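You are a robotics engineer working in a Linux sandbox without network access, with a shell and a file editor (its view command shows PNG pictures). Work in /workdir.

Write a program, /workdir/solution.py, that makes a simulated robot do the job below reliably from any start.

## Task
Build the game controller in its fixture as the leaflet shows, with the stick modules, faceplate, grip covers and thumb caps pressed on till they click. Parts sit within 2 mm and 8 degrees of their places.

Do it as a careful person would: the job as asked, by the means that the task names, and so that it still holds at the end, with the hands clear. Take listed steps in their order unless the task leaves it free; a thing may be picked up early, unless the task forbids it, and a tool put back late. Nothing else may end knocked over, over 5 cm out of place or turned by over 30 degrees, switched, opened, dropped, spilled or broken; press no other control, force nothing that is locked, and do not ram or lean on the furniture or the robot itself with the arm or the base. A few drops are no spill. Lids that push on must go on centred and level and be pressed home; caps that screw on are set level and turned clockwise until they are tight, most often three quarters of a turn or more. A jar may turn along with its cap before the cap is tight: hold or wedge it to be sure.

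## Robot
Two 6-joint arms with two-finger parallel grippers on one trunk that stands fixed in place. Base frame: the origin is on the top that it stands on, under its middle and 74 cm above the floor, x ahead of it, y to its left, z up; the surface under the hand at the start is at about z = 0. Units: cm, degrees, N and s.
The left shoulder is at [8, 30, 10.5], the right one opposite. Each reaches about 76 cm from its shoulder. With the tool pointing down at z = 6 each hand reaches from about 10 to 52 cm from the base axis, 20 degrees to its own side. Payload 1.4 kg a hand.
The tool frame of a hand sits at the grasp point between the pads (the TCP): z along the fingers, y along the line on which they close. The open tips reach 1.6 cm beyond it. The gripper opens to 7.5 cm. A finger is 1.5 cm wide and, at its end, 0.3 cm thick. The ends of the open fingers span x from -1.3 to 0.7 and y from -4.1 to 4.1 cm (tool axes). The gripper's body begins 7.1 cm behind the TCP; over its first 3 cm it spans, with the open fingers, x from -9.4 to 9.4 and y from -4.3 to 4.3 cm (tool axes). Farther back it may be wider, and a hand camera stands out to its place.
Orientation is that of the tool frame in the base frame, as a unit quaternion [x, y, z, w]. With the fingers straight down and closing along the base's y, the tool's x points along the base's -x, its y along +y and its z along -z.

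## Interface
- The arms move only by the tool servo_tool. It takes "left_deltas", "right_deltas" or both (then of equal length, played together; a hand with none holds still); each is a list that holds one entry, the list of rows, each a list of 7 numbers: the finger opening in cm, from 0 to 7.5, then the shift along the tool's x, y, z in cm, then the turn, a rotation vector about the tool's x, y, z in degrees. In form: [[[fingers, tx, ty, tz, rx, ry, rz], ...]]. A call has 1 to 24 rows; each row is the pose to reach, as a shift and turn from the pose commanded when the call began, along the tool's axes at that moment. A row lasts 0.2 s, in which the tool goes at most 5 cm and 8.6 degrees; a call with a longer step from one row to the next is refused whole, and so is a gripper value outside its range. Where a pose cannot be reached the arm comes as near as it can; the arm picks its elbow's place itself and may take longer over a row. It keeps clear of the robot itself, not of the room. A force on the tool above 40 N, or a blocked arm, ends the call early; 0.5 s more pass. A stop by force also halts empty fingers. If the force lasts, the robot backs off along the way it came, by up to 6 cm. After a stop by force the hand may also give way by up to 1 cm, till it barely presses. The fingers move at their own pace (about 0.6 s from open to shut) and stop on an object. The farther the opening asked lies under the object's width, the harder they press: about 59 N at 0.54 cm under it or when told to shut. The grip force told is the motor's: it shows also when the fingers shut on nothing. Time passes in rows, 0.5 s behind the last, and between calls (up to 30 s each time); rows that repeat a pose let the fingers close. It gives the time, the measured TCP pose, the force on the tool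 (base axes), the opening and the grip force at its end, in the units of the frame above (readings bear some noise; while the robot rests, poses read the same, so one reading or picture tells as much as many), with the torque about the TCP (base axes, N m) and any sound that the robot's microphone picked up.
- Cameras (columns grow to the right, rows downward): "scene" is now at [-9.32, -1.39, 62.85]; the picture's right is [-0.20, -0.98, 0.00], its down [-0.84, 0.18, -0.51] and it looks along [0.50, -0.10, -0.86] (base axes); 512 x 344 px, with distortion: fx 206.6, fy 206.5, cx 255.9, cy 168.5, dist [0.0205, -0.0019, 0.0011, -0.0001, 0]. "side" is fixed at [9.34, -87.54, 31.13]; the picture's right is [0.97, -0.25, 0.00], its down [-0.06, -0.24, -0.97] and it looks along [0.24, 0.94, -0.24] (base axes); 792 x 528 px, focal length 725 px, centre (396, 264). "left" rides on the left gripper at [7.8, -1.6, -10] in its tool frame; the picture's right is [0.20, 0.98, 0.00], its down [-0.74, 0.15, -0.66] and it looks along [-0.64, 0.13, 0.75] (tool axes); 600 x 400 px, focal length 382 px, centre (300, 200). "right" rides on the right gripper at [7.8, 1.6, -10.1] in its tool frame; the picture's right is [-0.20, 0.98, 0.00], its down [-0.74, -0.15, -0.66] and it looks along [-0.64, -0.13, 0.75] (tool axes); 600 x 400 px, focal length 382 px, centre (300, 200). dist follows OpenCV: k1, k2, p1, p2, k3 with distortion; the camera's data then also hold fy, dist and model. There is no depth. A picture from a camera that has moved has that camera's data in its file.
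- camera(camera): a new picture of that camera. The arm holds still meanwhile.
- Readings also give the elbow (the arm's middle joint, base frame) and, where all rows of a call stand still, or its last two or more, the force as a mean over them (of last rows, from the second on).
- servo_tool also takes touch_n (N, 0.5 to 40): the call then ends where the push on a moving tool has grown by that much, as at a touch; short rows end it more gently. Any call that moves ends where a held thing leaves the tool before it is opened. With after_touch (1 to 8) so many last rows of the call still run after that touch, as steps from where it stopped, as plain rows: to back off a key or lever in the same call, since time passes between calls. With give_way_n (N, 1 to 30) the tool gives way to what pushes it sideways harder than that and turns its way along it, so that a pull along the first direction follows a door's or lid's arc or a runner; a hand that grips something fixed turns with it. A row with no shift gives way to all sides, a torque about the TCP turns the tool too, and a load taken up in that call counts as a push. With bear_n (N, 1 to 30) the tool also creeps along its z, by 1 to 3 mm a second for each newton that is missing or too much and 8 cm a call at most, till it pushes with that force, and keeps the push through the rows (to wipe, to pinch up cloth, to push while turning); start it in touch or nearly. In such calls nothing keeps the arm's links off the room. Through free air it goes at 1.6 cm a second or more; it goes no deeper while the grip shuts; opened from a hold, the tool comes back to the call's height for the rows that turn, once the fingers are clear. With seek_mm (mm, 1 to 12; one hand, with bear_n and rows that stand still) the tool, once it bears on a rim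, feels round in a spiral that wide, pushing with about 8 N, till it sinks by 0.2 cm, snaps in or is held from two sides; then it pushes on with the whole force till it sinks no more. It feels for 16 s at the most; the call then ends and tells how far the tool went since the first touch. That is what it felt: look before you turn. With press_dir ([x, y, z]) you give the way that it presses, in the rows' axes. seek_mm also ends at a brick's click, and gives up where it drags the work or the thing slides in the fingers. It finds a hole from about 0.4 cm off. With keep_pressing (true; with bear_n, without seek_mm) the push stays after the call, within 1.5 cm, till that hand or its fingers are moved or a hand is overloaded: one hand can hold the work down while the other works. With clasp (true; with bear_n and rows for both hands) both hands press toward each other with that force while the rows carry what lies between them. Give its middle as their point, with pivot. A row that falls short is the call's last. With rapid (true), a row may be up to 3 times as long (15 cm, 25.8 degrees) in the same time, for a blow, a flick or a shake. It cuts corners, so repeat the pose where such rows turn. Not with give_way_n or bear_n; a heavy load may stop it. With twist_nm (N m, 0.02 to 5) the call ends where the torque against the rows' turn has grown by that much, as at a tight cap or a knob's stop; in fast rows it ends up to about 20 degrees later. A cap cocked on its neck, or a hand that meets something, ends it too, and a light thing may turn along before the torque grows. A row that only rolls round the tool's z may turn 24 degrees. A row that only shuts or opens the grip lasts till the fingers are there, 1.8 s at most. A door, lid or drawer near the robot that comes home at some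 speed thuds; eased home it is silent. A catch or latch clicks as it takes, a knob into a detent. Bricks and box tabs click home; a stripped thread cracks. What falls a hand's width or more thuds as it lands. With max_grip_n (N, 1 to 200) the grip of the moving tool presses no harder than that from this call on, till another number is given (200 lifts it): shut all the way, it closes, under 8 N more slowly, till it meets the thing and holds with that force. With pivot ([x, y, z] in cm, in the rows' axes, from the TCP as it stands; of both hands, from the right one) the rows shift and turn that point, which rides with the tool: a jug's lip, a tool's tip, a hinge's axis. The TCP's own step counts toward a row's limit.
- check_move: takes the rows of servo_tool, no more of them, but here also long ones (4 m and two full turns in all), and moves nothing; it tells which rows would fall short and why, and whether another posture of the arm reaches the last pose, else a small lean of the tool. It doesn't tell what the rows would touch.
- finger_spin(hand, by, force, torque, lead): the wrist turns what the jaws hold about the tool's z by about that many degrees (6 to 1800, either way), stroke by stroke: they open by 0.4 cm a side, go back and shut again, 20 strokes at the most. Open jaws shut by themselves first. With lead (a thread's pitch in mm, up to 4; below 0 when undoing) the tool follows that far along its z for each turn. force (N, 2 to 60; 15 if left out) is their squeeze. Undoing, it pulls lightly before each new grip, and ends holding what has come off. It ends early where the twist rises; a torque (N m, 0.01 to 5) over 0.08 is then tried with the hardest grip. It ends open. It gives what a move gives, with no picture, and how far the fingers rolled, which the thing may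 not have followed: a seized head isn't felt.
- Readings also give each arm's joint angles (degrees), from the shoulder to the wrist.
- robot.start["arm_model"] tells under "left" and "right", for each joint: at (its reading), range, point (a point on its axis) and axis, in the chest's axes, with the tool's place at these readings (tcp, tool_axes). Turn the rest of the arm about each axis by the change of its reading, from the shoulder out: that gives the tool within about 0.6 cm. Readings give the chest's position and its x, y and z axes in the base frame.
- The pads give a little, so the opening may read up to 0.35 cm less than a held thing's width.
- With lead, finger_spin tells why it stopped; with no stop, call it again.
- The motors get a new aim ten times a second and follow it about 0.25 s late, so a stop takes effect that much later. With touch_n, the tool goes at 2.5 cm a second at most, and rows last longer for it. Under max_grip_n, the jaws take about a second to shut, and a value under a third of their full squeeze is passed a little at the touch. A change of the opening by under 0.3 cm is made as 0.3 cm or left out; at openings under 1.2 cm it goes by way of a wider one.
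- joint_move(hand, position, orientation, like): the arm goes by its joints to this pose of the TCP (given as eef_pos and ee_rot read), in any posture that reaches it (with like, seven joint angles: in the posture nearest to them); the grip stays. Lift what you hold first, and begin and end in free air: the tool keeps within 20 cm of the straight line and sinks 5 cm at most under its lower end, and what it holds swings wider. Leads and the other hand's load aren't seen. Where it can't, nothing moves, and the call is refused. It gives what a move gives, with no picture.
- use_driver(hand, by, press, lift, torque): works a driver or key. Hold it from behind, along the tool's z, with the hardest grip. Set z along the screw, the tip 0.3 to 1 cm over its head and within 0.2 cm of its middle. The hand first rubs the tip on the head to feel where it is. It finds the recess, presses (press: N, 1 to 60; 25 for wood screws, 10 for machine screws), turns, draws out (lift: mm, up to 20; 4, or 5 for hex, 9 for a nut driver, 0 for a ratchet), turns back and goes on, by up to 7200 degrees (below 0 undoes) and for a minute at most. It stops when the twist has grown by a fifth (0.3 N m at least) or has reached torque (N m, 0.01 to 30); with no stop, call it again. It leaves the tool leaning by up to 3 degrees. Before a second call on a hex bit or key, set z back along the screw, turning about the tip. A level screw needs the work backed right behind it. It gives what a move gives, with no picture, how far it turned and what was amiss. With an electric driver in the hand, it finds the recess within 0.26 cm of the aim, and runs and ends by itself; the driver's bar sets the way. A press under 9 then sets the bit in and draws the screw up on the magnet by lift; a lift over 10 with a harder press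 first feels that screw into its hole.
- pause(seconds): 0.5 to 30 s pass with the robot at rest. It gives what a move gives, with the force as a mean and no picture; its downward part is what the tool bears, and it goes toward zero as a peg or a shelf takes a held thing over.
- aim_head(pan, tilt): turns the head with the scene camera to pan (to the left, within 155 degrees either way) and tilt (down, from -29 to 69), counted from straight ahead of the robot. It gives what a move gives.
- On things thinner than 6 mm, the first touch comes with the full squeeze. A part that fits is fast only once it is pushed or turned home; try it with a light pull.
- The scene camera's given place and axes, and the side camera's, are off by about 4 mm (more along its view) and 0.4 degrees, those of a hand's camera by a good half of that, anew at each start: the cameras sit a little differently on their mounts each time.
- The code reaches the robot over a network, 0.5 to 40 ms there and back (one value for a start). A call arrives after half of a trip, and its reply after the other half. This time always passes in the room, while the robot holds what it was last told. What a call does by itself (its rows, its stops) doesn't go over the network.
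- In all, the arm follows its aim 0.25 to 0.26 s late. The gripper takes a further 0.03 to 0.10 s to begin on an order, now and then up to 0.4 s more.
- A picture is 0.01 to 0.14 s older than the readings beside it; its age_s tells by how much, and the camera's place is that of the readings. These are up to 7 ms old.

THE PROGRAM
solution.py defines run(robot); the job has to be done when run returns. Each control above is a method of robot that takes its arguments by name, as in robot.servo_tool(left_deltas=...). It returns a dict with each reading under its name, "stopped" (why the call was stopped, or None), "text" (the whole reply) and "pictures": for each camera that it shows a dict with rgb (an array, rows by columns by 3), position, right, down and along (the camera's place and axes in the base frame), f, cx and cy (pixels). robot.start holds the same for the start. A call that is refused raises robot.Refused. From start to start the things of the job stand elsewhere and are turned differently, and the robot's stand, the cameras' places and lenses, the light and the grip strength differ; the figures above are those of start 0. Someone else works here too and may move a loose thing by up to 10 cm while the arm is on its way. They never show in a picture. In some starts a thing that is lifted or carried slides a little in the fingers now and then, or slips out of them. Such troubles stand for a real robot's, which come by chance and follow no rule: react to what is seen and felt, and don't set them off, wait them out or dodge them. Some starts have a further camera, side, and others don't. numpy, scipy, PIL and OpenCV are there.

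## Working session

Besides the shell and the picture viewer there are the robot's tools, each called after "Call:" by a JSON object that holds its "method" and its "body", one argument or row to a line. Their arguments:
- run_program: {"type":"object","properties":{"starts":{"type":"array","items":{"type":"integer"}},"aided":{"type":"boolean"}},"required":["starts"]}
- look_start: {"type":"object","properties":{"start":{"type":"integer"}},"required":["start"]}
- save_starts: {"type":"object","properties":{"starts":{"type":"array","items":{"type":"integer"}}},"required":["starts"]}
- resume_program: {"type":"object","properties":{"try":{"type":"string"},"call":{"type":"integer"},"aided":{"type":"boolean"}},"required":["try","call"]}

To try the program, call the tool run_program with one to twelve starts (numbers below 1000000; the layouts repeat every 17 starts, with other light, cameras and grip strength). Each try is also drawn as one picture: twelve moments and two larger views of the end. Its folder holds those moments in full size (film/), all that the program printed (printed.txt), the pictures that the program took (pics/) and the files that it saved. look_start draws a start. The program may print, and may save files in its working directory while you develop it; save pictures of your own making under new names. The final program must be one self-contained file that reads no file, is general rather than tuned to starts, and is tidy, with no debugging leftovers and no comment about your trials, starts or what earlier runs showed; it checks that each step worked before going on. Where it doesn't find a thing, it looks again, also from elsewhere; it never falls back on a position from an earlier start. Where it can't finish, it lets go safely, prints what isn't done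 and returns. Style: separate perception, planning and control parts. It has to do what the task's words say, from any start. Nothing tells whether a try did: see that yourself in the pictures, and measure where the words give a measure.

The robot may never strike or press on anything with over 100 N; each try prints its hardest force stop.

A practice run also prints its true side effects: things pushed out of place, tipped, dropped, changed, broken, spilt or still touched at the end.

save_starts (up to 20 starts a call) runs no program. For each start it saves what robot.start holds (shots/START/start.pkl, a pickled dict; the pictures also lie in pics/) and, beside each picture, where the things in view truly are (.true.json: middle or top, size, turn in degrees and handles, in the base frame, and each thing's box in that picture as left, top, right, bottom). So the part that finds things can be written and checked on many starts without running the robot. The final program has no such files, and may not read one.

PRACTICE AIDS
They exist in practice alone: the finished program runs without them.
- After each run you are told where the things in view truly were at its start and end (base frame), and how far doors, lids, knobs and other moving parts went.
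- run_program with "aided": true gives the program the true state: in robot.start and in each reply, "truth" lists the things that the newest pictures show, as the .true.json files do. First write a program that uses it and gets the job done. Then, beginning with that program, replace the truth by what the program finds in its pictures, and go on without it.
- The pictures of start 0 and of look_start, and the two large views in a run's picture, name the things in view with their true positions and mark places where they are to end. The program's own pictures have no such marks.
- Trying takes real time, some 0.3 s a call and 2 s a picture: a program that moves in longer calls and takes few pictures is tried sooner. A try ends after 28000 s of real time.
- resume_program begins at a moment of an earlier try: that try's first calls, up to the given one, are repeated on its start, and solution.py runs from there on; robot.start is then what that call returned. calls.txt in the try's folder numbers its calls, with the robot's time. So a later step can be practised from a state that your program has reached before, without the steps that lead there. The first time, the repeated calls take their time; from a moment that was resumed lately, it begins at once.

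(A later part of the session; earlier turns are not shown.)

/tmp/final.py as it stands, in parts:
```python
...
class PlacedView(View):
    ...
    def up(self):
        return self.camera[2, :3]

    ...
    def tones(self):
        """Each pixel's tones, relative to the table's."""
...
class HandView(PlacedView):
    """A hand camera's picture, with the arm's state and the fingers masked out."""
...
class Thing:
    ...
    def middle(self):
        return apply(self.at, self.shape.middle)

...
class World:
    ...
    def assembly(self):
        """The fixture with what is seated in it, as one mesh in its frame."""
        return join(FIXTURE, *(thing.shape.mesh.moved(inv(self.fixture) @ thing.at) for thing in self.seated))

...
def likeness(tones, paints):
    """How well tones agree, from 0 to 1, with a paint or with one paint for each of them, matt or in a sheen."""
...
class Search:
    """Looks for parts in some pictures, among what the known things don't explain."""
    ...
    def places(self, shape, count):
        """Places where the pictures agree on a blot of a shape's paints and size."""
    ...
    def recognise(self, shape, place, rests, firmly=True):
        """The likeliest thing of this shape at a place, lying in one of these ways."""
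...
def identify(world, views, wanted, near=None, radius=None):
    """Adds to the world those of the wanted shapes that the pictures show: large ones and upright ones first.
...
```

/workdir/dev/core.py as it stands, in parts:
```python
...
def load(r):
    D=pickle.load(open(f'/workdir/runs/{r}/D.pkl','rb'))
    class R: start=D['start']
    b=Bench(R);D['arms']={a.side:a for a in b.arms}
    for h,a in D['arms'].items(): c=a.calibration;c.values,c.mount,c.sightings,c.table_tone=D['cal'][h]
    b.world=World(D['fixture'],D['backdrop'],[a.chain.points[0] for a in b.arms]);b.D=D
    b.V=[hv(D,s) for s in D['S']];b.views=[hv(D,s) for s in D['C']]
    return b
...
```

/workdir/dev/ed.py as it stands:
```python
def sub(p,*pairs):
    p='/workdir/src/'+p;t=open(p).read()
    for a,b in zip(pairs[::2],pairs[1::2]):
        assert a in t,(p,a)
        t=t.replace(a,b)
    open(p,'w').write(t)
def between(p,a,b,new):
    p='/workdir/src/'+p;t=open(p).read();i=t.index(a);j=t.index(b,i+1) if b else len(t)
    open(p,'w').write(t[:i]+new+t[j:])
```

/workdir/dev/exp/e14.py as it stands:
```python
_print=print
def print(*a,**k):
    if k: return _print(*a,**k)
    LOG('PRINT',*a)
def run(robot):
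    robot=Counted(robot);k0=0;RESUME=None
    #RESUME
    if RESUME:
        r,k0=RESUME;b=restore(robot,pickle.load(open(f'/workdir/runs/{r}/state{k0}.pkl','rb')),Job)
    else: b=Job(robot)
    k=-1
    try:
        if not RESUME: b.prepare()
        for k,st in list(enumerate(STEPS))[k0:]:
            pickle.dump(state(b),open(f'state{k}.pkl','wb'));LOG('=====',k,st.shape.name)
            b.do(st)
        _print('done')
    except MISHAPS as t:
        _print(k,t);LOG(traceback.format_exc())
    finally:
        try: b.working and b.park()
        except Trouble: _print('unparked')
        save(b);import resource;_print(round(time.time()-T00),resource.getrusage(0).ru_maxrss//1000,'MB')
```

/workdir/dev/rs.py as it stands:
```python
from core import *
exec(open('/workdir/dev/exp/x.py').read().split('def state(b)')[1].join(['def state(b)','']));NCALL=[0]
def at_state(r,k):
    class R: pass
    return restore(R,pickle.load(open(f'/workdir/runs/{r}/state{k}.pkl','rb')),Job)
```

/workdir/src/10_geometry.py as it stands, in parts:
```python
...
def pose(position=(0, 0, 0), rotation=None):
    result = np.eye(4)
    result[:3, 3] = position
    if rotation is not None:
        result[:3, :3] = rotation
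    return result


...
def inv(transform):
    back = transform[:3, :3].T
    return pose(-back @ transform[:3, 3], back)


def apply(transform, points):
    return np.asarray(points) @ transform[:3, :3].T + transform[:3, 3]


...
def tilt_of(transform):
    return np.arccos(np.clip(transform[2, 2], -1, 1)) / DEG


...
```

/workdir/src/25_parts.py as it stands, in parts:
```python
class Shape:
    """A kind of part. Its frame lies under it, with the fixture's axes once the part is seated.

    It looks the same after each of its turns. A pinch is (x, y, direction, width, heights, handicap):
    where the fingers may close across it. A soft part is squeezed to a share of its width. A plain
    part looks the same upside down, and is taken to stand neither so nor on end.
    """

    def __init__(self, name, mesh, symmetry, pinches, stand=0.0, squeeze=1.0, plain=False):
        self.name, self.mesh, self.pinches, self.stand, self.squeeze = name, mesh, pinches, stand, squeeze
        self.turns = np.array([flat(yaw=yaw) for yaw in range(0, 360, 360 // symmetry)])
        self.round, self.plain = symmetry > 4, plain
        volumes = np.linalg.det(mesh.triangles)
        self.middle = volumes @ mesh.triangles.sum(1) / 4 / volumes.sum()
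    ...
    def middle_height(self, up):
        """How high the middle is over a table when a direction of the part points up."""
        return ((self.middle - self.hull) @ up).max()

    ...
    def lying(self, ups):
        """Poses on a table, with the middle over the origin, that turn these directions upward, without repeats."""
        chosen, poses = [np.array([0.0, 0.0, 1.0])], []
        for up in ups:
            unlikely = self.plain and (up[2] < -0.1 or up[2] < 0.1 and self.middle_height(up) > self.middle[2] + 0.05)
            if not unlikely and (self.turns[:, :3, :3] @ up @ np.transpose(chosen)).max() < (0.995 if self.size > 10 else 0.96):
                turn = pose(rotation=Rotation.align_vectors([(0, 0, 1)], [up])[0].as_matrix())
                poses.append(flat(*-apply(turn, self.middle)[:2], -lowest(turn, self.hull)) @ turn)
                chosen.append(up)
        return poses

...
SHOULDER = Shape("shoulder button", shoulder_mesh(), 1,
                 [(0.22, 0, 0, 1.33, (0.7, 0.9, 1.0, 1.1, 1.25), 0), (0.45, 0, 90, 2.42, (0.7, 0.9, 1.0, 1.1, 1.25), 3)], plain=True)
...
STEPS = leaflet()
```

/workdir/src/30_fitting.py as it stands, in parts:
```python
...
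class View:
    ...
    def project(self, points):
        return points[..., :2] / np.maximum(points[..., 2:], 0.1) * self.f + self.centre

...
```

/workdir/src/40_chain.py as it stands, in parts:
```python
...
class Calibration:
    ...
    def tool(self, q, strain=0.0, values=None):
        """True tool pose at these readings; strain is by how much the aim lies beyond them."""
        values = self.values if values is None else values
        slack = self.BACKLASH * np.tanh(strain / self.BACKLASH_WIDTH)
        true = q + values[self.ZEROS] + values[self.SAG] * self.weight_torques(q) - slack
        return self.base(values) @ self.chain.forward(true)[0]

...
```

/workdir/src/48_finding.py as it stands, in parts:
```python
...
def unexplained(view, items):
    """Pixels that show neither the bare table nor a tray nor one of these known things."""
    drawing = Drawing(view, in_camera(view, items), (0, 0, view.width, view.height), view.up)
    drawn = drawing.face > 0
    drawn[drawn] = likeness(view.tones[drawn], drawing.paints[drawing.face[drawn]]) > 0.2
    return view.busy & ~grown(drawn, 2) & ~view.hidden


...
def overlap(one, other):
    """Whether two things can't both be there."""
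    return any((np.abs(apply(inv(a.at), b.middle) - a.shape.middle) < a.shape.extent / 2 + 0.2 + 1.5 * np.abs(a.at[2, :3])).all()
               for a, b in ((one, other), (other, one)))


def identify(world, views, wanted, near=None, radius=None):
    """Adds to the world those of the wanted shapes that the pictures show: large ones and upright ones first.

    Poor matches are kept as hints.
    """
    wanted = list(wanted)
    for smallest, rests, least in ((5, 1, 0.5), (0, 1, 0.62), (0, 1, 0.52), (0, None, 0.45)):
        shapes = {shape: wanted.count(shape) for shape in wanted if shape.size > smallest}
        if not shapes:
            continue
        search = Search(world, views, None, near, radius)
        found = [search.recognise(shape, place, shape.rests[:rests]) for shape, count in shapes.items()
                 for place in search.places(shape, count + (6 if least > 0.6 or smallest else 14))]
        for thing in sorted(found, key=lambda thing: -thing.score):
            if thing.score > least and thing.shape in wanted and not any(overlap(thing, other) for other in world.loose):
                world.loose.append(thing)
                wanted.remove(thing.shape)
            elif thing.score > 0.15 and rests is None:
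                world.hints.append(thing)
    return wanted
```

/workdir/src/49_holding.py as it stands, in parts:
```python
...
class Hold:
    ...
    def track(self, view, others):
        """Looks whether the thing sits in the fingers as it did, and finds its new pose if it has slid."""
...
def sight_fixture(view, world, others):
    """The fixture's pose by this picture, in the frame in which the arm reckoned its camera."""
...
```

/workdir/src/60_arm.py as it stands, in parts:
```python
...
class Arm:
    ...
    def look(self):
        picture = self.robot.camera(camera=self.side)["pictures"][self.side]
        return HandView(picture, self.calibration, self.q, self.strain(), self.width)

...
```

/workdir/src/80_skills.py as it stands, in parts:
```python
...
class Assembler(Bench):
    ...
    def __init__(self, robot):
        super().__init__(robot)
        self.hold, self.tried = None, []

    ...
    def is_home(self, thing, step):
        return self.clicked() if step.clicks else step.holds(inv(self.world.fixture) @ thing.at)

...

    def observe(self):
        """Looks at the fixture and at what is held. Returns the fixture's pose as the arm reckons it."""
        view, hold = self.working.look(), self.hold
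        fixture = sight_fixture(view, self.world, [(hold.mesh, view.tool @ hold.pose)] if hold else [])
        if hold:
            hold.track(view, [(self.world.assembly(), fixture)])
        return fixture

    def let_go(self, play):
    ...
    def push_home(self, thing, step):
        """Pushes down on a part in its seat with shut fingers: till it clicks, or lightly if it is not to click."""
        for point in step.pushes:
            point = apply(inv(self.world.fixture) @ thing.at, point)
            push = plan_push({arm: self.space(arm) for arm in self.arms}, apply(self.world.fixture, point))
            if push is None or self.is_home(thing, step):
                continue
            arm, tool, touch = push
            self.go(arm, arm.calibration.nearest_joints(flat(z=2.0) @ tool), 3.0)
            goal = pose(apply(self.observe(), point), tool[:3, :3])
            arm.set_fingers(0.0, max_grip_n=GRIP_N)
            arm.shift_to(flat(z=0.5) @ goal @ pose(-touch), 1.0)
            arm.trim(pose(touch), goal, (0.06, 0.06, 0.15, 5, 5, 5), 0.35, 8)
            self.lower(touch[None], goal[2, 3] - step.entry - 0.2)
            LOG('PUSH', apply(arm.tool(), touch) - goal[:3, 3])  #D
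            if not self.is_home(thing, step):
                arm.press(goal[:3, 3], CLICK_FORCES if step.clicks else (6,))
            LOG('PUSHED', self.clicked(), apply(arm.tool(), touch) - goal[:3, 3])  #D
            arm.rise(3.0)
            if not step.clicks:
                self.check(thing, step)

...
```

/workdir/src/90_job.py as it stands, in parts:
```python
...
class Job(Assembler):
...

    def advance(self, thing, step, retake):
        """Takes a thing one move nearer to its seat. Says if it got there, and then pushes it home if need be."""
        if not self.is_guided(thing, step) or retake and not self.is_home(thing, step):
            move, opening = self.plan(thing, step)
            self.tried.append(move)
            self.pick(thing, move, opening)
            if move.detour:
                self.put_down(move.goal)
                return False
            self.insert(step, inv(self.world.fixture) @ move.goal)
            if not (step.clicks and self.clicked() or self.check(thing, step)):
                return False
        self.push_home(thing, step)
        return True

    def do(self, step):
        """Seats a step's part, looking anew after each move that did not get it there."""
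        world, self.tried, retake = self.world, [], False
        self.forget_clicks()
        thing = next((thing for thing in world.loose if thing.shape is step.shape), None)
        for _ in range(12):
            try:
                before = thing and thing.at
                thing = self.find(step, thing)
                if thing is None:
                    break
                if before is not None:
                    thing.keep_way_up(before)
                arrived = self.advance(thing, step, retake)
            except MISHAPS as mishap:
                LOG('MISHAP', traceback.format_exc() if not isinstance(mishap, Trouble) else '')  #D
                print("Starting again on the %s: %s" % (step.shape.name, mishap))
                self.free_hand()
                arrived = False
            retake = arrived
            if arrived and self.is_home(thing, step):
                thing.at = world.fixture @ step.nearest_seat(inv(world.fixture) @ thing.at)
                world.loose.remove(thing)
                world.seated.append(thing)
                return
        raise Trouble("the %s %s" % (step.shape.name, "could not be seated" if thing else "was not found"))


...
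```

View /workdir/dev/v/s.png

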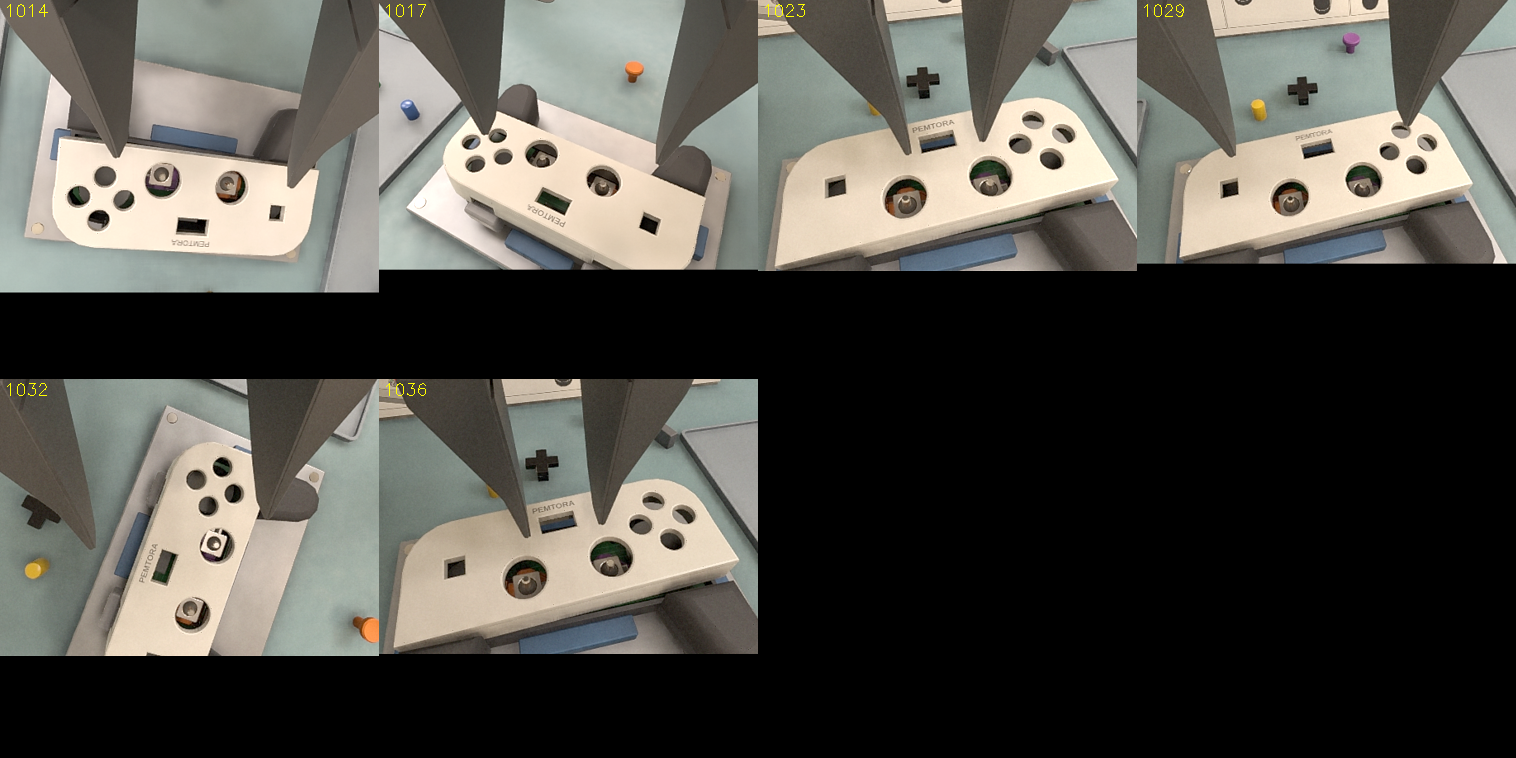

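```bash
cd /workdir; awk '$1>=861 && $1<=1200' runs/042_start6/log.txt | cut -c1-210 | head -40; echo; awk '$1>=1295 && $1<=1400' runs/042_start6/log.txt | cut -c1-260 | head -30; echo;  awk '$1>=938 && $1<=1075' runs/042_start3/log.txt | cut -c1-260 | head -40
```

```text
861 DROP at [37.28 -2.89  7.95]
864 TROUBLE DROPPED
864 MISHAP 
864 PRINT Starting again on the faceplate: DROPPED
882 LOOKED 4 0
882 LOOKED 4 0
882 SEARCHED 13 [] [(array([42.77, -2.61,  0.94]), 0.8), (array([42.77, -2.63,  0.9 ]), 0.79)]
909 LOOKED 8 2
918 LOOKED 10 0
918 SEARCHED 25 [] [(array([42.88, -2.69,  1.02]), 0.81), (array([42.73, -2.88,  1.46]), 0.43), (array([52.42, 15.83,  1.48]), 0.39)]
924 inspect 0.31 [ 0.01 -1.39 -0.28] 25.7
982 LOOKED 18 21
1010 LOOKED 26 1
1010 SEARCHED None [] [(array([42.81, -2.75,  1.01]), 0.78), (array([  7.05, -60.14,   1.49]), 0.36), (array([ 34.69, -40.26,   1.5 ]), 0.27), (array([43.14, -0.6 ,  1.5 ]), 0.26), (array([53.08, 14.5 ,  1.49])
1019 inspect 0.0 [-18.47  -2.45  -0.92] 180.0
1026 inspect 0.17 [ -0.85 -43.85   2.42] 16.4
1034 inspect 0.27 [-0.35  1.02 -0.  ] 0.2
1095 LOOKED 18 14
1120 LOOKED 25 0
1120 SEARCHED None [array([42.68, -3.45,  1.69])] []
1126 inspect 0.82 [ 0.22  0.83 -0.69] 177.0
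1129 MOVE right 96.4 [42.9  -2.63  1.  ] pitch 47 w 5.67  7.5 gap 22.9 0 [ 54.1  -30.15] 80
1133 follow 0.74 [ 0.07 -0.12 -2.8   0.38 -0.08 -0.44]
1134 trim [ 0.4 -0.7  0.   0.1 -0.  -0.2]
1136 follow 0.78 [ 0.16 -0.06 -0.14  0.22 -0.31 -0.09]
1136 trim [ 2.4 -0.8 -1.9  0.1 -0.2 -0.1]
1137 trim [-0.1  0.1 -2.1  0.3  0.   0.1]
1138 trim [ 1.6 -0.9  1.5  0.4 -0.2  0. ]
1139 trim [-0.5  1.   1.4  0.5  0.   0.2]
1140 trim [0.2 0.1 0.7 0.5 0.  0.1]
1140 trim [0.1 0.1 0.4 0.5 0.  0.1]
1141 grip 5.62 5.67 27.0
1142 hold 0.8 [-0.1  -0.01 -0.02 -0.23 -0.73  0.  ]
1147 track 0.76
1165 inspect 0.01 [233.87  99.64  -6.26] 0.0
1174 LOOKED 3 0
1174 LOOKED 3 0
1174 SEARCHED 13 [array([ 59.68, -40.36,   0.56])] [(array([ 60.  , -15.34,   1.5 ]), 0.33)]
1180 inspect 0.67 [ 0.03  0.16 -0.01] 179.4
1181 MOVE right 98.7 [ 59.71 -40.2    0.55] pitch 50 w 5.67  7.5 gap 22.4 0 [ 54.4  -30.35] 80

1297 DROP at [33.33 -3.03 11.18]
1300 TROUBLE DROPPED
1300 MISHAP 
1300 PRINT Starting again on the yellow face button: DROPPED
1317 LOOKED 3 1
1324 LOOKED 5 0
1324 SEARCHED 13 [] []
1350 LOOKED 8 0
1350 LOOKED 8 0
1350 SEARCHED 25 [array([11.46, -3.12,  0.55])] []
1356 inspect 0.89 [ 0.2   0.02 -0.  ] 90.0
1358 MOVE right 21.1 [11.66 -3.1   0.55] pitch 45 w 1.07  3.3 gap 2.9 0  0
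1361 follow 0.84 [ 0.12 -0.02 -2.84  0.16 -0.38 -0.01]
1362 trim [ 0.3 -0.  -0.2  0.1 -0.1  0. ]
1364 follow 0.78 [ 0.05  0.31  0.11  1.4  -0.19  0.38]
1364 trim [ 0.7  4.8  1.9  0.9 -0.1  0.3]
1365 trim [ 0.8  0.7  2.   0.6 -0.   0.1]
1366 trim [-0.4 -1.8 -4.9 -0.1 -0.   0.2]
1367   >> stopped in row 2 (right hand): the force on the tool passed its limit at 40 N (the readings are from after the stop); the commanded pose is now the measured one
1369 TROUBLE the right arm was stopped: stopped in row 2 (right hand): the force on the tool passed its limit at 40 N (the readings are from after the stop); the commanded pose is now the measured one
1369 MISHAP 
1369 PRINT Starting again on the yellow face button: the right arm was stopped: stopped in row 2 (right hand): the force on the tool passed its limit at 40 N (the readings are from after the stop); the commanded pose is now the measured one
1378 inspect 0.89 [-0.15 -0.01 -0.07] 90.0
1380 MOVE right 25.0 [11.67 -3.16  0.54] pitch 45 w 1.07  3.3 gap 3.0 0  0
1383 follow 0.85 [ 0.14  0.24 -2.48  0.85 -0.44  0.24]
1384 trim [ 1.2  1.5  0.3  0.3 -0.1  0.1]
1385 trim [-0.9  0.4  0.   0.1  0.1  0.2]
1387 follow 0.8 [-0.01  0.41  0.1   1.62  0.33 -0.02]
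1387 trim [-0.3  6.2  1.7  1.1  0.2 -0. ]
1388 trim [ 0.9  6.2  1.7  1.1  0.2 -0.1]

938 DROP at [35.26 10.55 10.24]
941 TROUBLE DROPPED
941 MISHAP 
941 PRINT Starting again on the yellow face button: DROPPED
956 LOOKED 3 1
966 LOOKED 5 0
966 SEARCHED 13 [array([44.06, 13.05,  0.81])] []
972 inspect 0.83 [-0.14 -0.03 -0.27] 90.0
973 MOVE left 42.7 [43.92 13.02  0.54] pitch 20 w 1.07  3.3 gap 20.4 0 [15.25 -4.75] 30
976 follow 0.86 [ 0.04 -0.02 -2.75 -0.22 -0.24 -1.1 ]
977 trim [ 0.2 -0.3  0.1 -0.1 -0.1 -0.4]
979 follow 0.74 [-0.01  0.05 -0.07  0.01 -0.07  0.19]
979 trim [-0.1  0.7 -1.   0.  -0.   0.1]
979 trim [-0.1  0.4 -0.6  0.  -0.   0.1]
979 trim [-0.1  0.3 -0.4  0.  -0.   0.1]
980 grip 0.99 1.07 27.4
981 hold 0.7 [ 0.01  0.    0.08  0.01 -0.08  0.06]
986 track 0.99
1004 inspect 0.87 [-0.52 -0.43 -0.57] 90.0
1005 MOVE right 19.0 [14.23 -5.36  0.54] pitch 40 w 1.07  3.3 gap 5.2 0 [25.25 -1.75] 10
1008 follow 0.83 [ 0.24  0.11 -3.17 -0.26 -0.29 -0.78]
1009 trim [ 1.4  0.8 -0.7 -0.1 -0.1 -0.2]
1010 trim [ 0.8  0.8  0.   0.2 -0.2 -0.1]
1012 follow 0.77 [ 0.19  0.04  0.05  0.6  -0.57 -0.38]
1012 trim [ 3.   0.7  0.8  0.4 -0.4 -0.3]
1013 trim [-3.2  2.4  0.2  0.4 -0.2  0.3]
1014 trim [-0.8  1.1 -0.   0.4 -0.3 -0. ]
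1015 trim [-0.1  0.   0.   0.3 -0.4 -0.1]
1015 trim [-0.1  0.   0.   0.3 -0.4 -0.1]
1015 trim [-0.   0.   0.   0.3 -0.4 -0.1]
1016 grip 0.95 1.07 30.5
1017 hold 0.81 [-0.03 -0.01  0.04 -0.01 -0.69 -0.02]
1021 track 0.87
1037 inspect 0.84 [-0.22  0.08 -0.26] 0.0
1040 MOVE left 3.5 [25.2  -1.99  1.25] pitch -10 w 1.07  3.3 gap 7.2 0  0
1044 follow 0.84 [ 0.1   0.29 -1.62 -0.24  0.01  0.14]
1045 trim [ 0.2  1.6 -0.1 -0.1  0.   0. ]
1046 trim [-0.2  0.9 -0.1 -0.1  0.  -0. ]
1048 follow 0.84 [ 0.2   0.13  0.02 -0.19 -0.11  0.02]
1048 trim [ 2.8  1.8  0.3 -0.1 -0.1  0. ]
```

```bash
cd /workdir/dev; cat > /tmp/e.py <<'E'
from ed import *
sub('25_parts.py',
 "part looks the same upside down, and is taken to stand neither so nor on end.","part looks the same upside down, and is taken to stand neither so nor, if it is small, on end.",
 "unlikely = self.plain and (up[2] < -0.1 or up[2] < 0.1 and self.middle_height(up) > self.middle[2] + 0.05)",
 "on_end = up[2] < 0.1 and self.middle_height(up) > self.middle[2] + 0.05\n            unlikely = self.plain and (up[2] < -0.1 or on_end and self.size < 2)")
sub('80_skills.py',
 '''    def observe(self):
        """Looks at the fixture and at what is held. Returns the fixture's pose as the arm reckons it."""
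        view, hold = self.working.look(), self.hold
        fixture = sight_fixture(view, self.world, [(hold.mesh, view.tool @ hold.pose)] if hold else [])
        if hold:
            hold.track(view, [(self.world.assembly(), fixture)])
        return fixture
''','''    def observe(self):
        """Looks at the fixture and at what is held. Returns the fixture's pose as the arm reckons it."""
        view, hold = self.working.look(), self.hold
        fixture = sight_fixture(view, self.world, [(hold.mesh, view.tool @ hold.pose)])
        hold.track(view, [(self.world.assembly(), fixture)])
        return fixture
''',
 "            goal = pose(apply(self.observe(), point), tool[:3, :3])\n",
 "            fixture = sight_fixture(arm.look(), self.world, [(thing.shape.mesh, thing.at)])\n            goal = pose(apply(fixture, point), tool[:3, :3])\n",
 "self.hold, self.tried = None, []","self.hold, self.tried, self.pushed = None, [], False",
 '''lightly if it is not to click."""
''','''lightly if it is not to click."""
        self.pushed = True
''')
sub('90_job.py',
 "def advance(self, thing, step, retake):","def advance(self, thing, step):",
 "or retake and not self.is_home(thing, step):\n","or self.pushed and not self.is_home(thing, step):\n            self.pushed = False\n",
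 "world, self.tried, retake = self.world, [], False","world, self.tried, self.pushed = self.world, [], False",
 "self.advance(thing, step, retake)","self.advance(thing, step)",
 "            retake = arrived\n","")
sub('48_finding.py',
 "    Poor matches are kept as hints.\n","    Poor matches are kept as hints. Only a very good match may lie on a thing that was known before.\n",
 "    wanted = list(wanted)\n","    wanted, known = list(wanted), list(world.loose)\n",
 "            if thing.score > least and thing.shape in wanted and not any(overlap(thing, other) for other in world.loose):",
 "            rivals = (other for other in world.loose if thing.score < 0.72 or other not in known)\n            if thing.score > least and thing.shape in wanted and not any(overlap(thing, other) for other in rivals):")
E
PYTHONPATH=. python3 /tmp/e.py; cat res.sh; cat mk2.sh; cat exp/x.py | head -80; grep -n "advance\|observe" exp/e14.py exp/x.py
```

```text
#!/bin/bash
# usage: res.sh RUN K [N] [end] - dev build that resumes RUN at step K for N steps; prints the call
cd /workdir/dev; ./mk2.sh x e14
F="state$2.pkl"; [ -n "$4" ] && F="D.pkl"
sed -i "s/    #RESUME/    RESUME=('$1',$2)/; s/\[k0:\]:/[k0:k0+${3:-1}]:/; s/state{k0}.pkl','rb'/$F','rb'/" ../solution.py
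python3 - <<P
import re,pickletools
import sys;sys.path.insert(0,'/workdir/dev')
import pickle
print('call',pickle.load(open('/workdir/runs/$1/$F','rb'))['call'])
P
#!/bin/bash
(cat /workdir/src/*.py; echo "import pickle,time,sys,os"; for f in "$@"; do cat /workdir/dev/exp/$f.py; done) > /workdir/solution.py
import traceback
T00=time.time()
np.set_printoptions(precision=2,suppress=True,linewidth=250,legacy='1.25')
_log=open('log.txt','w');NCALL=[0];SHOTS=[]
def LOG(*a): print(NCALL[0],*a,file=_log,flush=True)
def packed(v): return dict(pic=dict(rgb=v.rgb,f=v.f,cx=v.centre[0]+.5,cy=v.centre[1]+.5),q=v.q,strain=v.strain,width=v.opening,side=v.side,call=v.call)
def SHOW(view,fit):
    im=view.rgb[...,::-1].copy();im=(255*np.clip(im/220,0,1)**.75).astype(np.uint8);im=cv2.resize(im,None,fx=2,fy=2,interpolation=cv2.INTER_CUBIC);e=fit.edges
    if len(e.edge)>=8:
        for q,w in zip(view.project(apply(fit.at,e.points))*2+.5,e.residuals(fit.at,1.5)[1]/np.maximum(e.weight,1e-6)): cv2.circle(im,tuple(int(v) for v in q*8),8,(0,255,0) if w>.35 else (0,0,255),-1,cv2.LINE_AA,3)
    cv2.imwrite(f'fit_{NCALL[0]:04d}.jpg',im[::-1,::-1])
_look=Arm.look
def _l(arm):
    v=_look(arm);v.opening=arm.width;v.side=arm.side;v.call=NCALL[0];SHOTS.append(packed(v));return v
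Arm.look=_l
SENDS=[];_send=Arm.send
def _s(arm,aims,**k):
    q0,a0=arm.q.copy(),arm.aim.copy();r=_send(arm,aims,**k);J=arm.chain.jacobian(arm.q)
    SENDS.append(dict(call=NCALL[0],side=arm.side,kind=sys._getframe(1).f_code.co_name,q0=q0,a0=a0,aims=np.array(aims)[-4:],n=len(aims),q1=arm.q.copy(),brk=arm.breakaway.copy(),wt=arm.calibration.weight_torques(arm.q),
        tau=J[:3].T/DEG/100@arm.force+J[3:].T@np.array(arm.reply[arm.side+'_ft_torque'])));return r
Arm.send=_s
HOLDS=[];_hi,_ht=Hold.__init__,Hold.track
def _rec(h,view,world,kind,**k): HOLDS.append(dict(kind=kind,call=view.call,shape=h.shape.name,usual=h.pose.copy(),width=h.width,camera=view.camera,mount=view.mount,loose=[(t.shape.name,t.at) for t in world.loose if t is not h.thing],seated=[(t.shape.name,t.at) for t in world.seated],**k))
WORLD=[None]
def _i(h,arm,thing,grasp,view,world): WORLD[0]=world;at=thing.at.copy();_hi(h,arm,thing,grasp,view,world);_rec(h,view,world,'grip',at=at,tools=grasp.tools)
def _k(h,view,world,*a): _rec(h,view,WORLD[0],'track',fixture=world[0][1] if world else None);return _ht(h,view,world,*a)
Hold.__init__,Hold.track=_i,_k
_ti=Trouble.__init__
def _t(s,m): LOG('TROUBLE',m);_ti(s,m)
Trouble.__init__=_t
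def cals(b): return {a.side:(a.calibration.values,a.calibration.mount,a.calibration.sightings,a.calibration.table_tone) for a in b.arms}
class Counted:
    def __init__(s,r): s.r=r;s.start=r.start;s.Refused=r.Refused
    def __getattr__(s,n):
        f=getattr(s.r,n)
        def g(**k):
            o=f(**k);NCALL[0]+=1
            for l in o['text'].split('\n'):
                if n!='camera' and l and not l.startswith(('left_','right_','chest','head pan','time_s')) and 'joints allow' not in l and 'every row is in' not in l and 'stops so far' not in l: LOG('  >>',l[:250])
            return o
        return g
def state(b):
    w=b.world;th=lambda L:[(t.shape.name,t.at,t.doubt) for t in L]
    return dict(call=NCALL[0],cal=cals(b),arms=[{k:v for k,v in a.__dict__.items() if k not in('robot','chain','calibration','reply')} for a in b.arms],working=b.working and b.working.side,fixture=w.fixture,backdrop=w.backdrop,trays=w.trays,mounts=w.mounts.astype(np.float16),loose=th(w.loose),seated=th(w.seated),C=[packed(b.views[0])],start={k:v for k,v in b.robot.start.items()})
def restore(robot,D,cls=None):
    class R: start=D['start']
    b=(cls or Assembler)(R);sh={s.shape.name:s.shape for s in STEPS};b.robot=robot;robot.start=D['start']
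    for a,d in zip(b.arms,D['arms']):
        a.__dict__.update(d);a.robot=robot;c=a.calibration;c.values,c.mount,c.sightings,c.table_tone=D['cal'][a.side]
        if a.side==D['working']: b.working=a
    w=b.world=World(D['fixture'],D['backdrop'],[a.chain.points[0] for a in b.arms]);w.trays=D['trays'];w.mounts=D.get('mounts',w.mounts).astype(np.float32)
    w.loose,w.seated=([Thing(sh[n],at,d) for n,at,d in D[k]] for k in('loose','seated'))
    s=D['C'][0];v=HandView(s['pic'],next(a for a in b.arms if a.side==s['side']).calibration,s['q'],s['strain'],s['width']);v.opening=s['width'];v.side=s['side'];v.call=0;b.views=[v];NCALL[0]=D['call']
    return b
def save(b):
    if b.world: pickle.dump(dict(state(b),S=[packed(v) for v in getattr(b,'survey',[])],C=[packed(v) for v in b.views],shots=SHOTS,sends=SENDS,holds=HOLDS),open('D.pkl','wb'))
def yaw_of(m): return np.arctan2(m[1, 0] - m[0, 1], m[0, 0] + m[1, 1]) / DEG
```

```bash
cd /workdir/dev; cat > _a.py <<'E'
from rs import *
for r,k,rng in(('042_start9',4,(386,406)),('042_start21',4,(526,551)),('042_start6',10,(864,883))):
    b=at_state(r,k);D=load(r).D;w=b.world
    V=[HandView(s['pic'],next(a for a in b.arms if a.side==s['side']).calibration,s['q'],s['strain'],s['width']) for s in D['shots'] if rng[0]<s['call']<rng[1]]
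    sh=STEPS[k].shape;w.loose=[t for t in w.loose if t.shape is not sh]
    t0=time.time();identify(w,V,[sh],apply(w.fixture@STEPS[k].seat,sh.middle),13)
    print(r,[(t.middle,round(tilt_of(t.at)),round(t.score,2)) for t in w.loose if t.shape is sh],[(t.middle,round(t.score,2)) for t in w.hints][:3],time.time()-t0)
print([(s.name,len(s.rests)) for s in dict.fromkeys(s.shape for s in STEPS)])
E
python3 _a.py; ./res.sh 042_start9 4 2 end
```

```text
042_start9 [] [(array([24.463, -9.922,  1.083]), 0.24), (array([ 42.553, -11.023,   1.197]), 0.24), (array([39.786, -9.439,  1.197]), 0.22)] 2.912501811981201
042_start21 [] [(array([40.357,  1.34 ,  1.076]), 0.43), (array([39.978,  1.308,  1.078]), 0.41), (array([39.995,  1.429,  1.189]), 0.32)] 6.451673746109009
042_start6 [(array([42.786, -2.616,  0.944]), 177, 0.8)] [] 3.5773420333862305
[('rumble motor', 10), ('battery pack', 2), ('shoulder button', 5), ('circuit board', 2), ('orange stick module', 11), ('purple stick module', 11), ('left grip cover', 7), ('right grip cover', 7), ('faceplate', 2), ('yellow face button', 2), ('green face button', 2), ('blue face button', 2), ('red face button', 2), ('centre button', 2), ('direction pad', 4), ('orange thumb cap', 3), ('purple thumb cap', 3)]
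call 693
```

```bash
cd /workdir/dev; cat > _a.py <<'E'
from rs import *
ims=[]
for r,k,rng,p in(('042_start9',4,(386,406),(1.5,-5.7,2.7)),('042_start21',4,(526,551),(3,-5,2.7))):
    b=at_state(r,k);D=load(r).D;w=b.world
    V=[HandView(s['pic'],next(a for a in b.arms if a.side==s['side']).calibration,s['q'],s['strain'],s['width']) for s in D['shots'] if rng[0]<s['call']<rng[1]]
    sh=STEPS[k].shape;w.loose=[t for t in w.loose if t.shape is not sh];P=apply(w.fixture,p)
    S=Search(w,V,None,P,13);print(P,np.array(S.places(sh,15)))
    t=S.recognise(sh,P,sh.rests);print(t.middle,t.score,tilt_of(t.at))
    for v in V[:4]:
        c=v.project(apply(inv(v.camera),P)).astype(int);bx=np.s_[max(c[1]-50,0):c[1]+50,max(c[0]-50,0):c[0]+50]
        like=np.max([likeness(v.tones,q) for q in sh.paints],0)
        L=[v.rgb[...,::-1]]+[np.dstack([(255*m).astype(np.uint8)]*3) for m in(S.fresh[v]*1.,like,v.busy*1.)]
        ims.append(np.hstack([cv2.resize(l[bx],(160,160)) for l in L]))
cv2.imwrite('v/s.png',np.hstack([np.vstack(ims[:4]),np.vstack(ims[4:])]))
print([np.round(r[2,:3],2) for r in SHOULDER.rests])
E
python3 _a.py; grep -n "busy\|surfaces" ../src/45_eyes.py ../src/30_fitting.py
```

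```text
[33.25 -0.95  2.7 ] [[ 44.    -10.7     1.203]
 [ 38.75   -9.7     1.203]
 [ 42.     -9.95    1.203]
 [ 25.     -8.95    1.204]
 [ 45.    -13.95    1.203]
 [ 23.75  -12.95    0.8  ]
 [ 25.75   11.8     2.007]
 [ 25.25  -10.95    1.204]]
[31.365 -1.006  2.972] 0.13754745775190916 97.12788497045113
[34.75  9.25  2.7 ] [[40.25   1.25   1.199]
 [43.5    1.25   1.199]
 [25.5    1.     1.198]
 [38.25   1.5    1.199]
 [27.5    1.25   1.198]
 [35.75  -2.25   1.199]
 [39.    -3.75   1.199]
 [31.75   1.25   1.199]
 [45.5    1.25   1.199]]
[33.56  11.743  3.076] 0.1719251364944996 98.91440652219423
[array([0., 0., 1.]), array([-1.,  0.,  0.]), array([1., 0., 0.]), array([ 0.27, -0.96,  0.  ]), array([0.27, 0.96, 0.  ])]
../src/45_eyes.py:50:        plain = (surfaces_of(tones) > 0) & ~self.hidden
../src/45_eyes.py:58:    def surfaces(self):
../src/45_eyes.py:59:        return surfaces_of(self.tones)
../src/45_eyes.py:62:    def busy(self):
../src/45_eyes.py:66:        marked = (self.surfaces == 0) | (slope > max(0.02, 4 * np.median(slope)))
../src/45_eyes.py:68:        return (between > 0) & (self.surfaces != BARE_TABLE)
../src/45_eyes.py:80:def surfaces_of(tones):
```

View /workdir/dev/v/s.png

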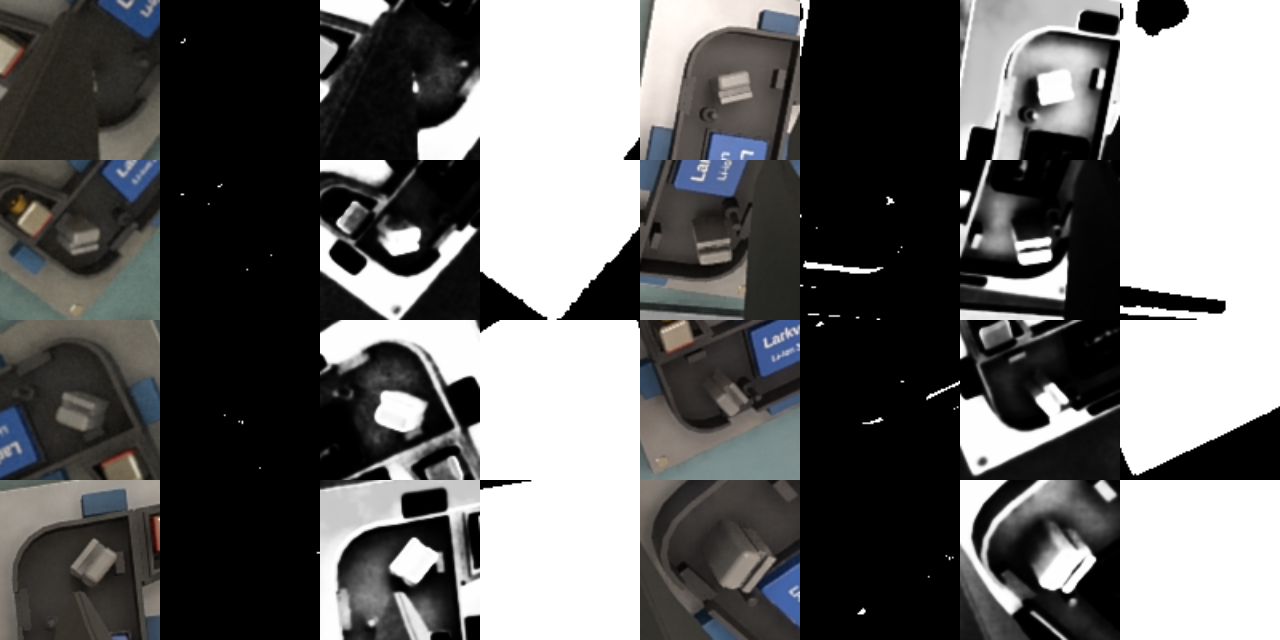

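```bash
cd /workdir/runs; for d in 0[23]* 040*; do [ -f $d/log.txt ] || continue; grep -q "DROP at" $d/log.txt && continue; n=$(grep -c "^[0-9]* grip" $d/log.txt); l=$(grep "PRINT Starting" $d/log.txt | grep -i "no longer\|left the\|slid too\|lost\|slip" | sed 's/.*again on the //' | cut -c1-60 | tr '\n' '|'); echo "$d $n $l"; done | awk '{t+=$2; if (NF>2) print} END {print t, NR}'; sed -n 35,100p ../src/45_eyes.py
```

```text
040_start101 29 right grip cover: the right arm was stopped: stopped in row |centre button: the right arm was stopped: stopped in row 1 (|
820 54
        """An image's values at points of the world, and whether the picture shows these."""
        local = apply(inv(self.camera), points)
        pixels = np.rint(self.project(local)).astype(int)
        x, y = np.clip(pixels[..., 0], 0, self.width - 1), np.clip(pixels[..., 1], 0, self.height - 1)
        return image[y, x], (local[..., 2] > 2) & (x == pixels[..., 0]) & (y == pixels[..., 1]) & ~self.hidden[y, x]

    def point_at(self, pixels, height):
        """Where the rays through these pixels come down to a height."""
        rays = self.rays(pixels) @ self.camera[:3, :3].T
        return self.camera[:3, 3] + rays * ((height - self.camera[2, 3]) / np.minimum(rays[..., 2], -1e-3))[..., None]

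    @cached_property
    def tones(self):
        """Each pixel's tones, relative to the table's."""
        tones = tones_of(cv2.GaussianBlur(self.smooth, (0, 0), 0.7)) - self.table_tone
        plain = (surfaces_of(tones) > 0) & ~self.hidden
        if plain.sum() > 3000:
            tones[..., 0] -= np.median(tones[plain, 0])
        total, weight = (cv2.GaussianBlur(layer[::8, ::8], (0, 0), 4) for layer in (tones[..., 0] * plain, plain.astype(np.float32)))
        tones[..., 0] -= 0.7 * cv2.resize(total / (weight + 0.05), (self.width, self.height))
        return tones

    @cached_property
    def surfaces(self):
        return surfaces_of(self.tones)

    @cached_property
    def busy(self):
        """Pixels that are neither table nor tray. Grey parts look like a tray, but lie close between edges."""
        light = np.ascontiguousarray(self.tones[..., 0])
        slope = np.hypot(cv2.Sobel(light, -1, 1, 0), cv2.Sobel(light, -1, 0, 1)) / 8
        marked = (self.surfaces == 0) | (slope > max(0.02, 4 * np.median(slope)))
        between = cv2.morphologyEx(marked.astype(np.uint8), cv2.MORPH_CLOSE, disc(int(0.35 * self.f / self.camera[2, 3])))
        return (between > 0) & (self.surfaces != BARE_TABLE)

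    def quality(self, points):
        """How steeply and closely the camera looks at points, from 0 to 1."""
        return looks_from(self.camera[:3, 3] - points)


def looks_from(offsets):
    distance = np.linalg.norm(offsets, axis=-1)
    return np.clip((offsets[..., 2] / distance - 0.35) / 0.3, 0, 1) * np.clip((55 - distance) / 18, 0, 1)


def surfaces_of(tones):
    """Labels of the pixels that look like bare table or bare tray."""
    table, tray = (np.hypot(tones[..., 1] - red, tones[..., 2] - blue) for red, blue in ((0, 0), TRAY_TINT))
    lit = (tones[..., 0] > -1.25) & (tones[..., 0] < 0.55)
    return np.select([lit & (table < 0.06), lit & (tray < 0.045)], [BARE_TABLE, BARE_TRAY]).astype(np.uint8)


def measure_table_tone(views, fixture):
    """The tone in which a camera sees the table: that of the least red surface round the fixture."""
    x, y = np.mgrid[-20:20:0.5, -20:20:0.5]
    around = apply(fixture, np.dstack([x, y, 0 * x])[(np.abs(x) > 8) | (np.abs(y) > 11.5)])
    samples = [view.sample(cv2.GaussianBlur(view.smooth, (0, 0), 1), around) for view in views]
    tones = tones_of(np.concatenate([colours[shown] for colours, shown in samples]))
    return np.median(tones[np.abs(tones[:, 1] - np.percentile(tones[:, 1], 20)) < 0.05], 0)


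class HeadView(PlacedView):
    """The head camera's picture without its distortion."""

    def __init__(self, picture):
        f, cx, cy = picture["f"], picture["cx"] - 0.5, picture["cy"] - 0.5
```

```bash
cd /workdir/dev; grep -n "^[A-Z_, ]* = (" ../src/20_models.py | head; cat > /tmp/e.py <<'E'
from ed import *
sub('48_finding.py',
 '''nor one of these known things."""
''','''nor one of these known things, of which the dark ones have no light spots."""
''',
 '''    drawn[drawn] = likeness(view.tones[drawn], drawing.paints[drawing.face[drawn]]) > 0.2
''','''    dark = drawn & ~view.hidden & (drawing.paints.max(1) < 75)[drawing.face]
    drawn[drawn] = likeness(view.tones[drawn], drawing.paints[drawing.face[drawn]]) > 0.2
    if dark.any():
        drawn &= ~dark | (view.tones[..., 0] < np.percentile(view.tones[dark, 0], 70) + 0.2)
''')
E
PYTHONPATH=. python3 /tmp/e.py; python3 _a.py
```

```text
7:STEEL, BLOCK, SHELL, FINGER = (138, 142, 135), (55, 90, 125), (56, 59, 58), (45, 45, 45)
8:ORANGE, PURPLE, POLISHED, MIRRORED_TABLE = (160, 85, 32), (88, 55, 100), (140, 142, 128), (95, 115, 110)
[33.25 -0.95  2.7 ] [[ 33.     -0.7     2.347]
 [ 44.    -10.7     1.203]
 [ 38.75   -9.7     1.203]
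 [ 42.     -9.95    1.203]
 [ 25.     -8.95    1.204]
 [ 45.    -13.95    1.203]
 [ 23.75  -12.95    0.8  ]]
[32.744 -0.763  2.661] 0.7041510462454678 89.5459399829017
[34.75  9.25  2.7 ] [[40.25   1.25   1.199]
 [43.5    1.25   1.199]
 [34.75  10.     2.347]
 [25.5    1.     1.198]
 [38.25   1.5    1.199]
 [27.5    1.25   1.198]
 [35.75  -2.25   1.199]
 [39.    -3.75   1.199]
 [31.75   1.25   1.199]
 [45.5    1.25   1.199]]
[34.121  9.533  2.507] 0.4590749694942681 85.38168360512215
[array([0., 0., 1.]), array([-1.,  0.,  0.]), array([1., 0., 0.]), array([ 0.27, -0.96,  0.  ]), array([0.27, 0.96, 0.  ])]
```

View /workdir/dev/v/s.png

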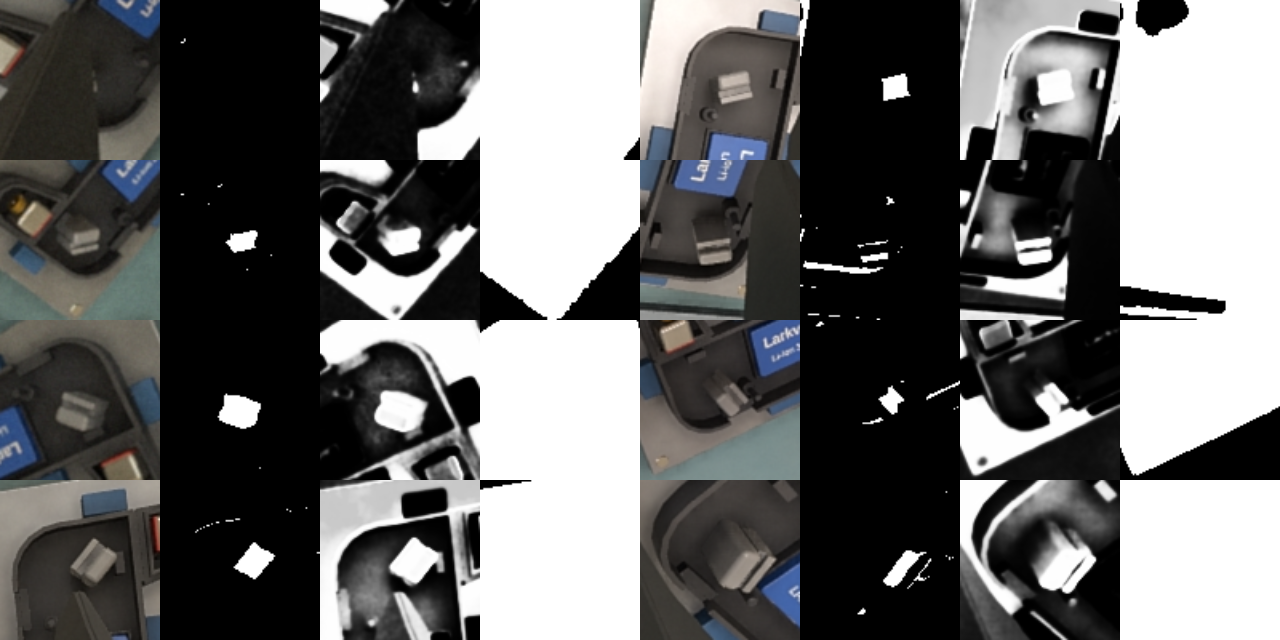

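```bash
cd /workdir/dev; ./res.sh 042_start21 4 2 end; cat exp/e14.py
```

```text
call 851
_print=print
def print(*a,**k):
    if k: return _print(*a,**k)
    LOG('PRINT',*a)
def run(robot):
    robot=Counted(robot);k0=0;RESUME=None
    #RESUME
    if RESUME:
        r,k0=RESUME;b=restore(robot,pickle.load(open(f'/workdir/runs/{r}/state{k0}.pkl','rb')),Job)
    else: b=Job(robot)
    k=-1
    try:
        if not RESUME: b.prepare()
        for k,st in list(enumerate(STEPS))[k0:]:
            pickle.dump(state(b),open(f'state{k}.pkl','wb'));LOG('=====',k,st.shape.name)
            b.do(st)
        _print('done')
    except MISHAPS as t:
        _print(k,t);LOG(traceback.format_exc())
    finally:
        try: b.working and b.park()
        except Trouble: _print('unparked')
        save(b);import resource;_print(round(time.time()-T00),resource.getrusage(0).ru_maxrss//1000,'MB')
```

Call:
{"method": "resume_program", "body": {
  "try": "042_start21",
  "call": 851
}}

```text
start 21: the program ran to its end; ended at 1654 s after 319 calls; force stops 0; side effects: none; picture: runs/043_start21/film.png
truly, at the start (base frame, cm): battery pack middle [34.5, 41.2, 0.9], turned 54.0 degrees; main circuit board middle [41.6, 37.2, 1.8], turned -90.0 degrees; rumble motor middle [14.2, 44.6, 0.7], turned -142.0 degrees; shoulder button middle [14.9, 19.8, 0.8], turned 162.0 degrees; rumble motor middle [19.7, 47.1, 0.7], turned 146.0 degrees; shoulder button middle [45.1, 11.7, 0.8], turned -73.0 degrees; yellow face button middle [21.0, 8.0, 0.9], turned 39.0 degrees; red face button middle [34.3, -10.0, 1.3], turned -19.0 degrees; blue face button middle [42.6, -23.3, 0.9], turned -163.0 degrees; green face button middle [17.2, -20.7, 0.9], turned -142.0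 degrees; direction pad middle [30.4, -22.7, 1.0], turned 50.0 degrees; centre button middle [34.9, -3.9, 1.2], turned 81.0 degrees; white faceplate middle [42.2, -7.4, 1.5], turned -86.0 degrees; orange stick module middle [48.9, 41.1, 1.1], turned 113.0 degrees; orange thumb cap middle [24.0, -9.4, 0.9], turned 35.0 degrees; left grip cover middle [32.3, 55.9, 1.0], turned 93.0 degrees
truly, at the end (base frame, cm): battery pack middle [32.7, 14.0, 2.0], turned 90.0 degrees; main circuit board middle [32.9, 14.0, 3.0], turned -90.0 degrees; rumble motor middle [28.7, 7.5, 2.9], turned -89.0 degrees; shoulder button middle [36.2, 10.0, 2.8], turned -90.0 degrees; rumble motor middle [28.7, 20.5, 2.9], turned -90.0 degrees; shoulder button middle [36.2, 18.0, 2.8], turned -90.0 degrees; yellow face button middle [21.0, 8.0, 0.9], turned 39.0 degrees; red face button middle [34.5, -10.2, 1.3], turned -18.0 degrees; blue face button middle [42.6, -23.3, 0.9], turned -163.0 degrees; green face button middle [17.2, -20.7, 0.9], turned -142.0 degrees; direction pad middle [30.4, -22.7, 1.0], turned 50.0 degrees; centre button middle [35.0, -4.1, 1.2], turned 81.0 degrees; white faceplate middle [42.4, -7.6, 1.5], turned -86.0 degrees; orange stick module middle [48.9, 41.1, 1.1], turned 113.0 degrees; orange thumb cap middle [24.0, -9.4, 0.9], turned 35.0 degrees; left grip cover middle [32.3, 55.9, 1.0], turned 93.0 degrees
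done
535 465 MB
```

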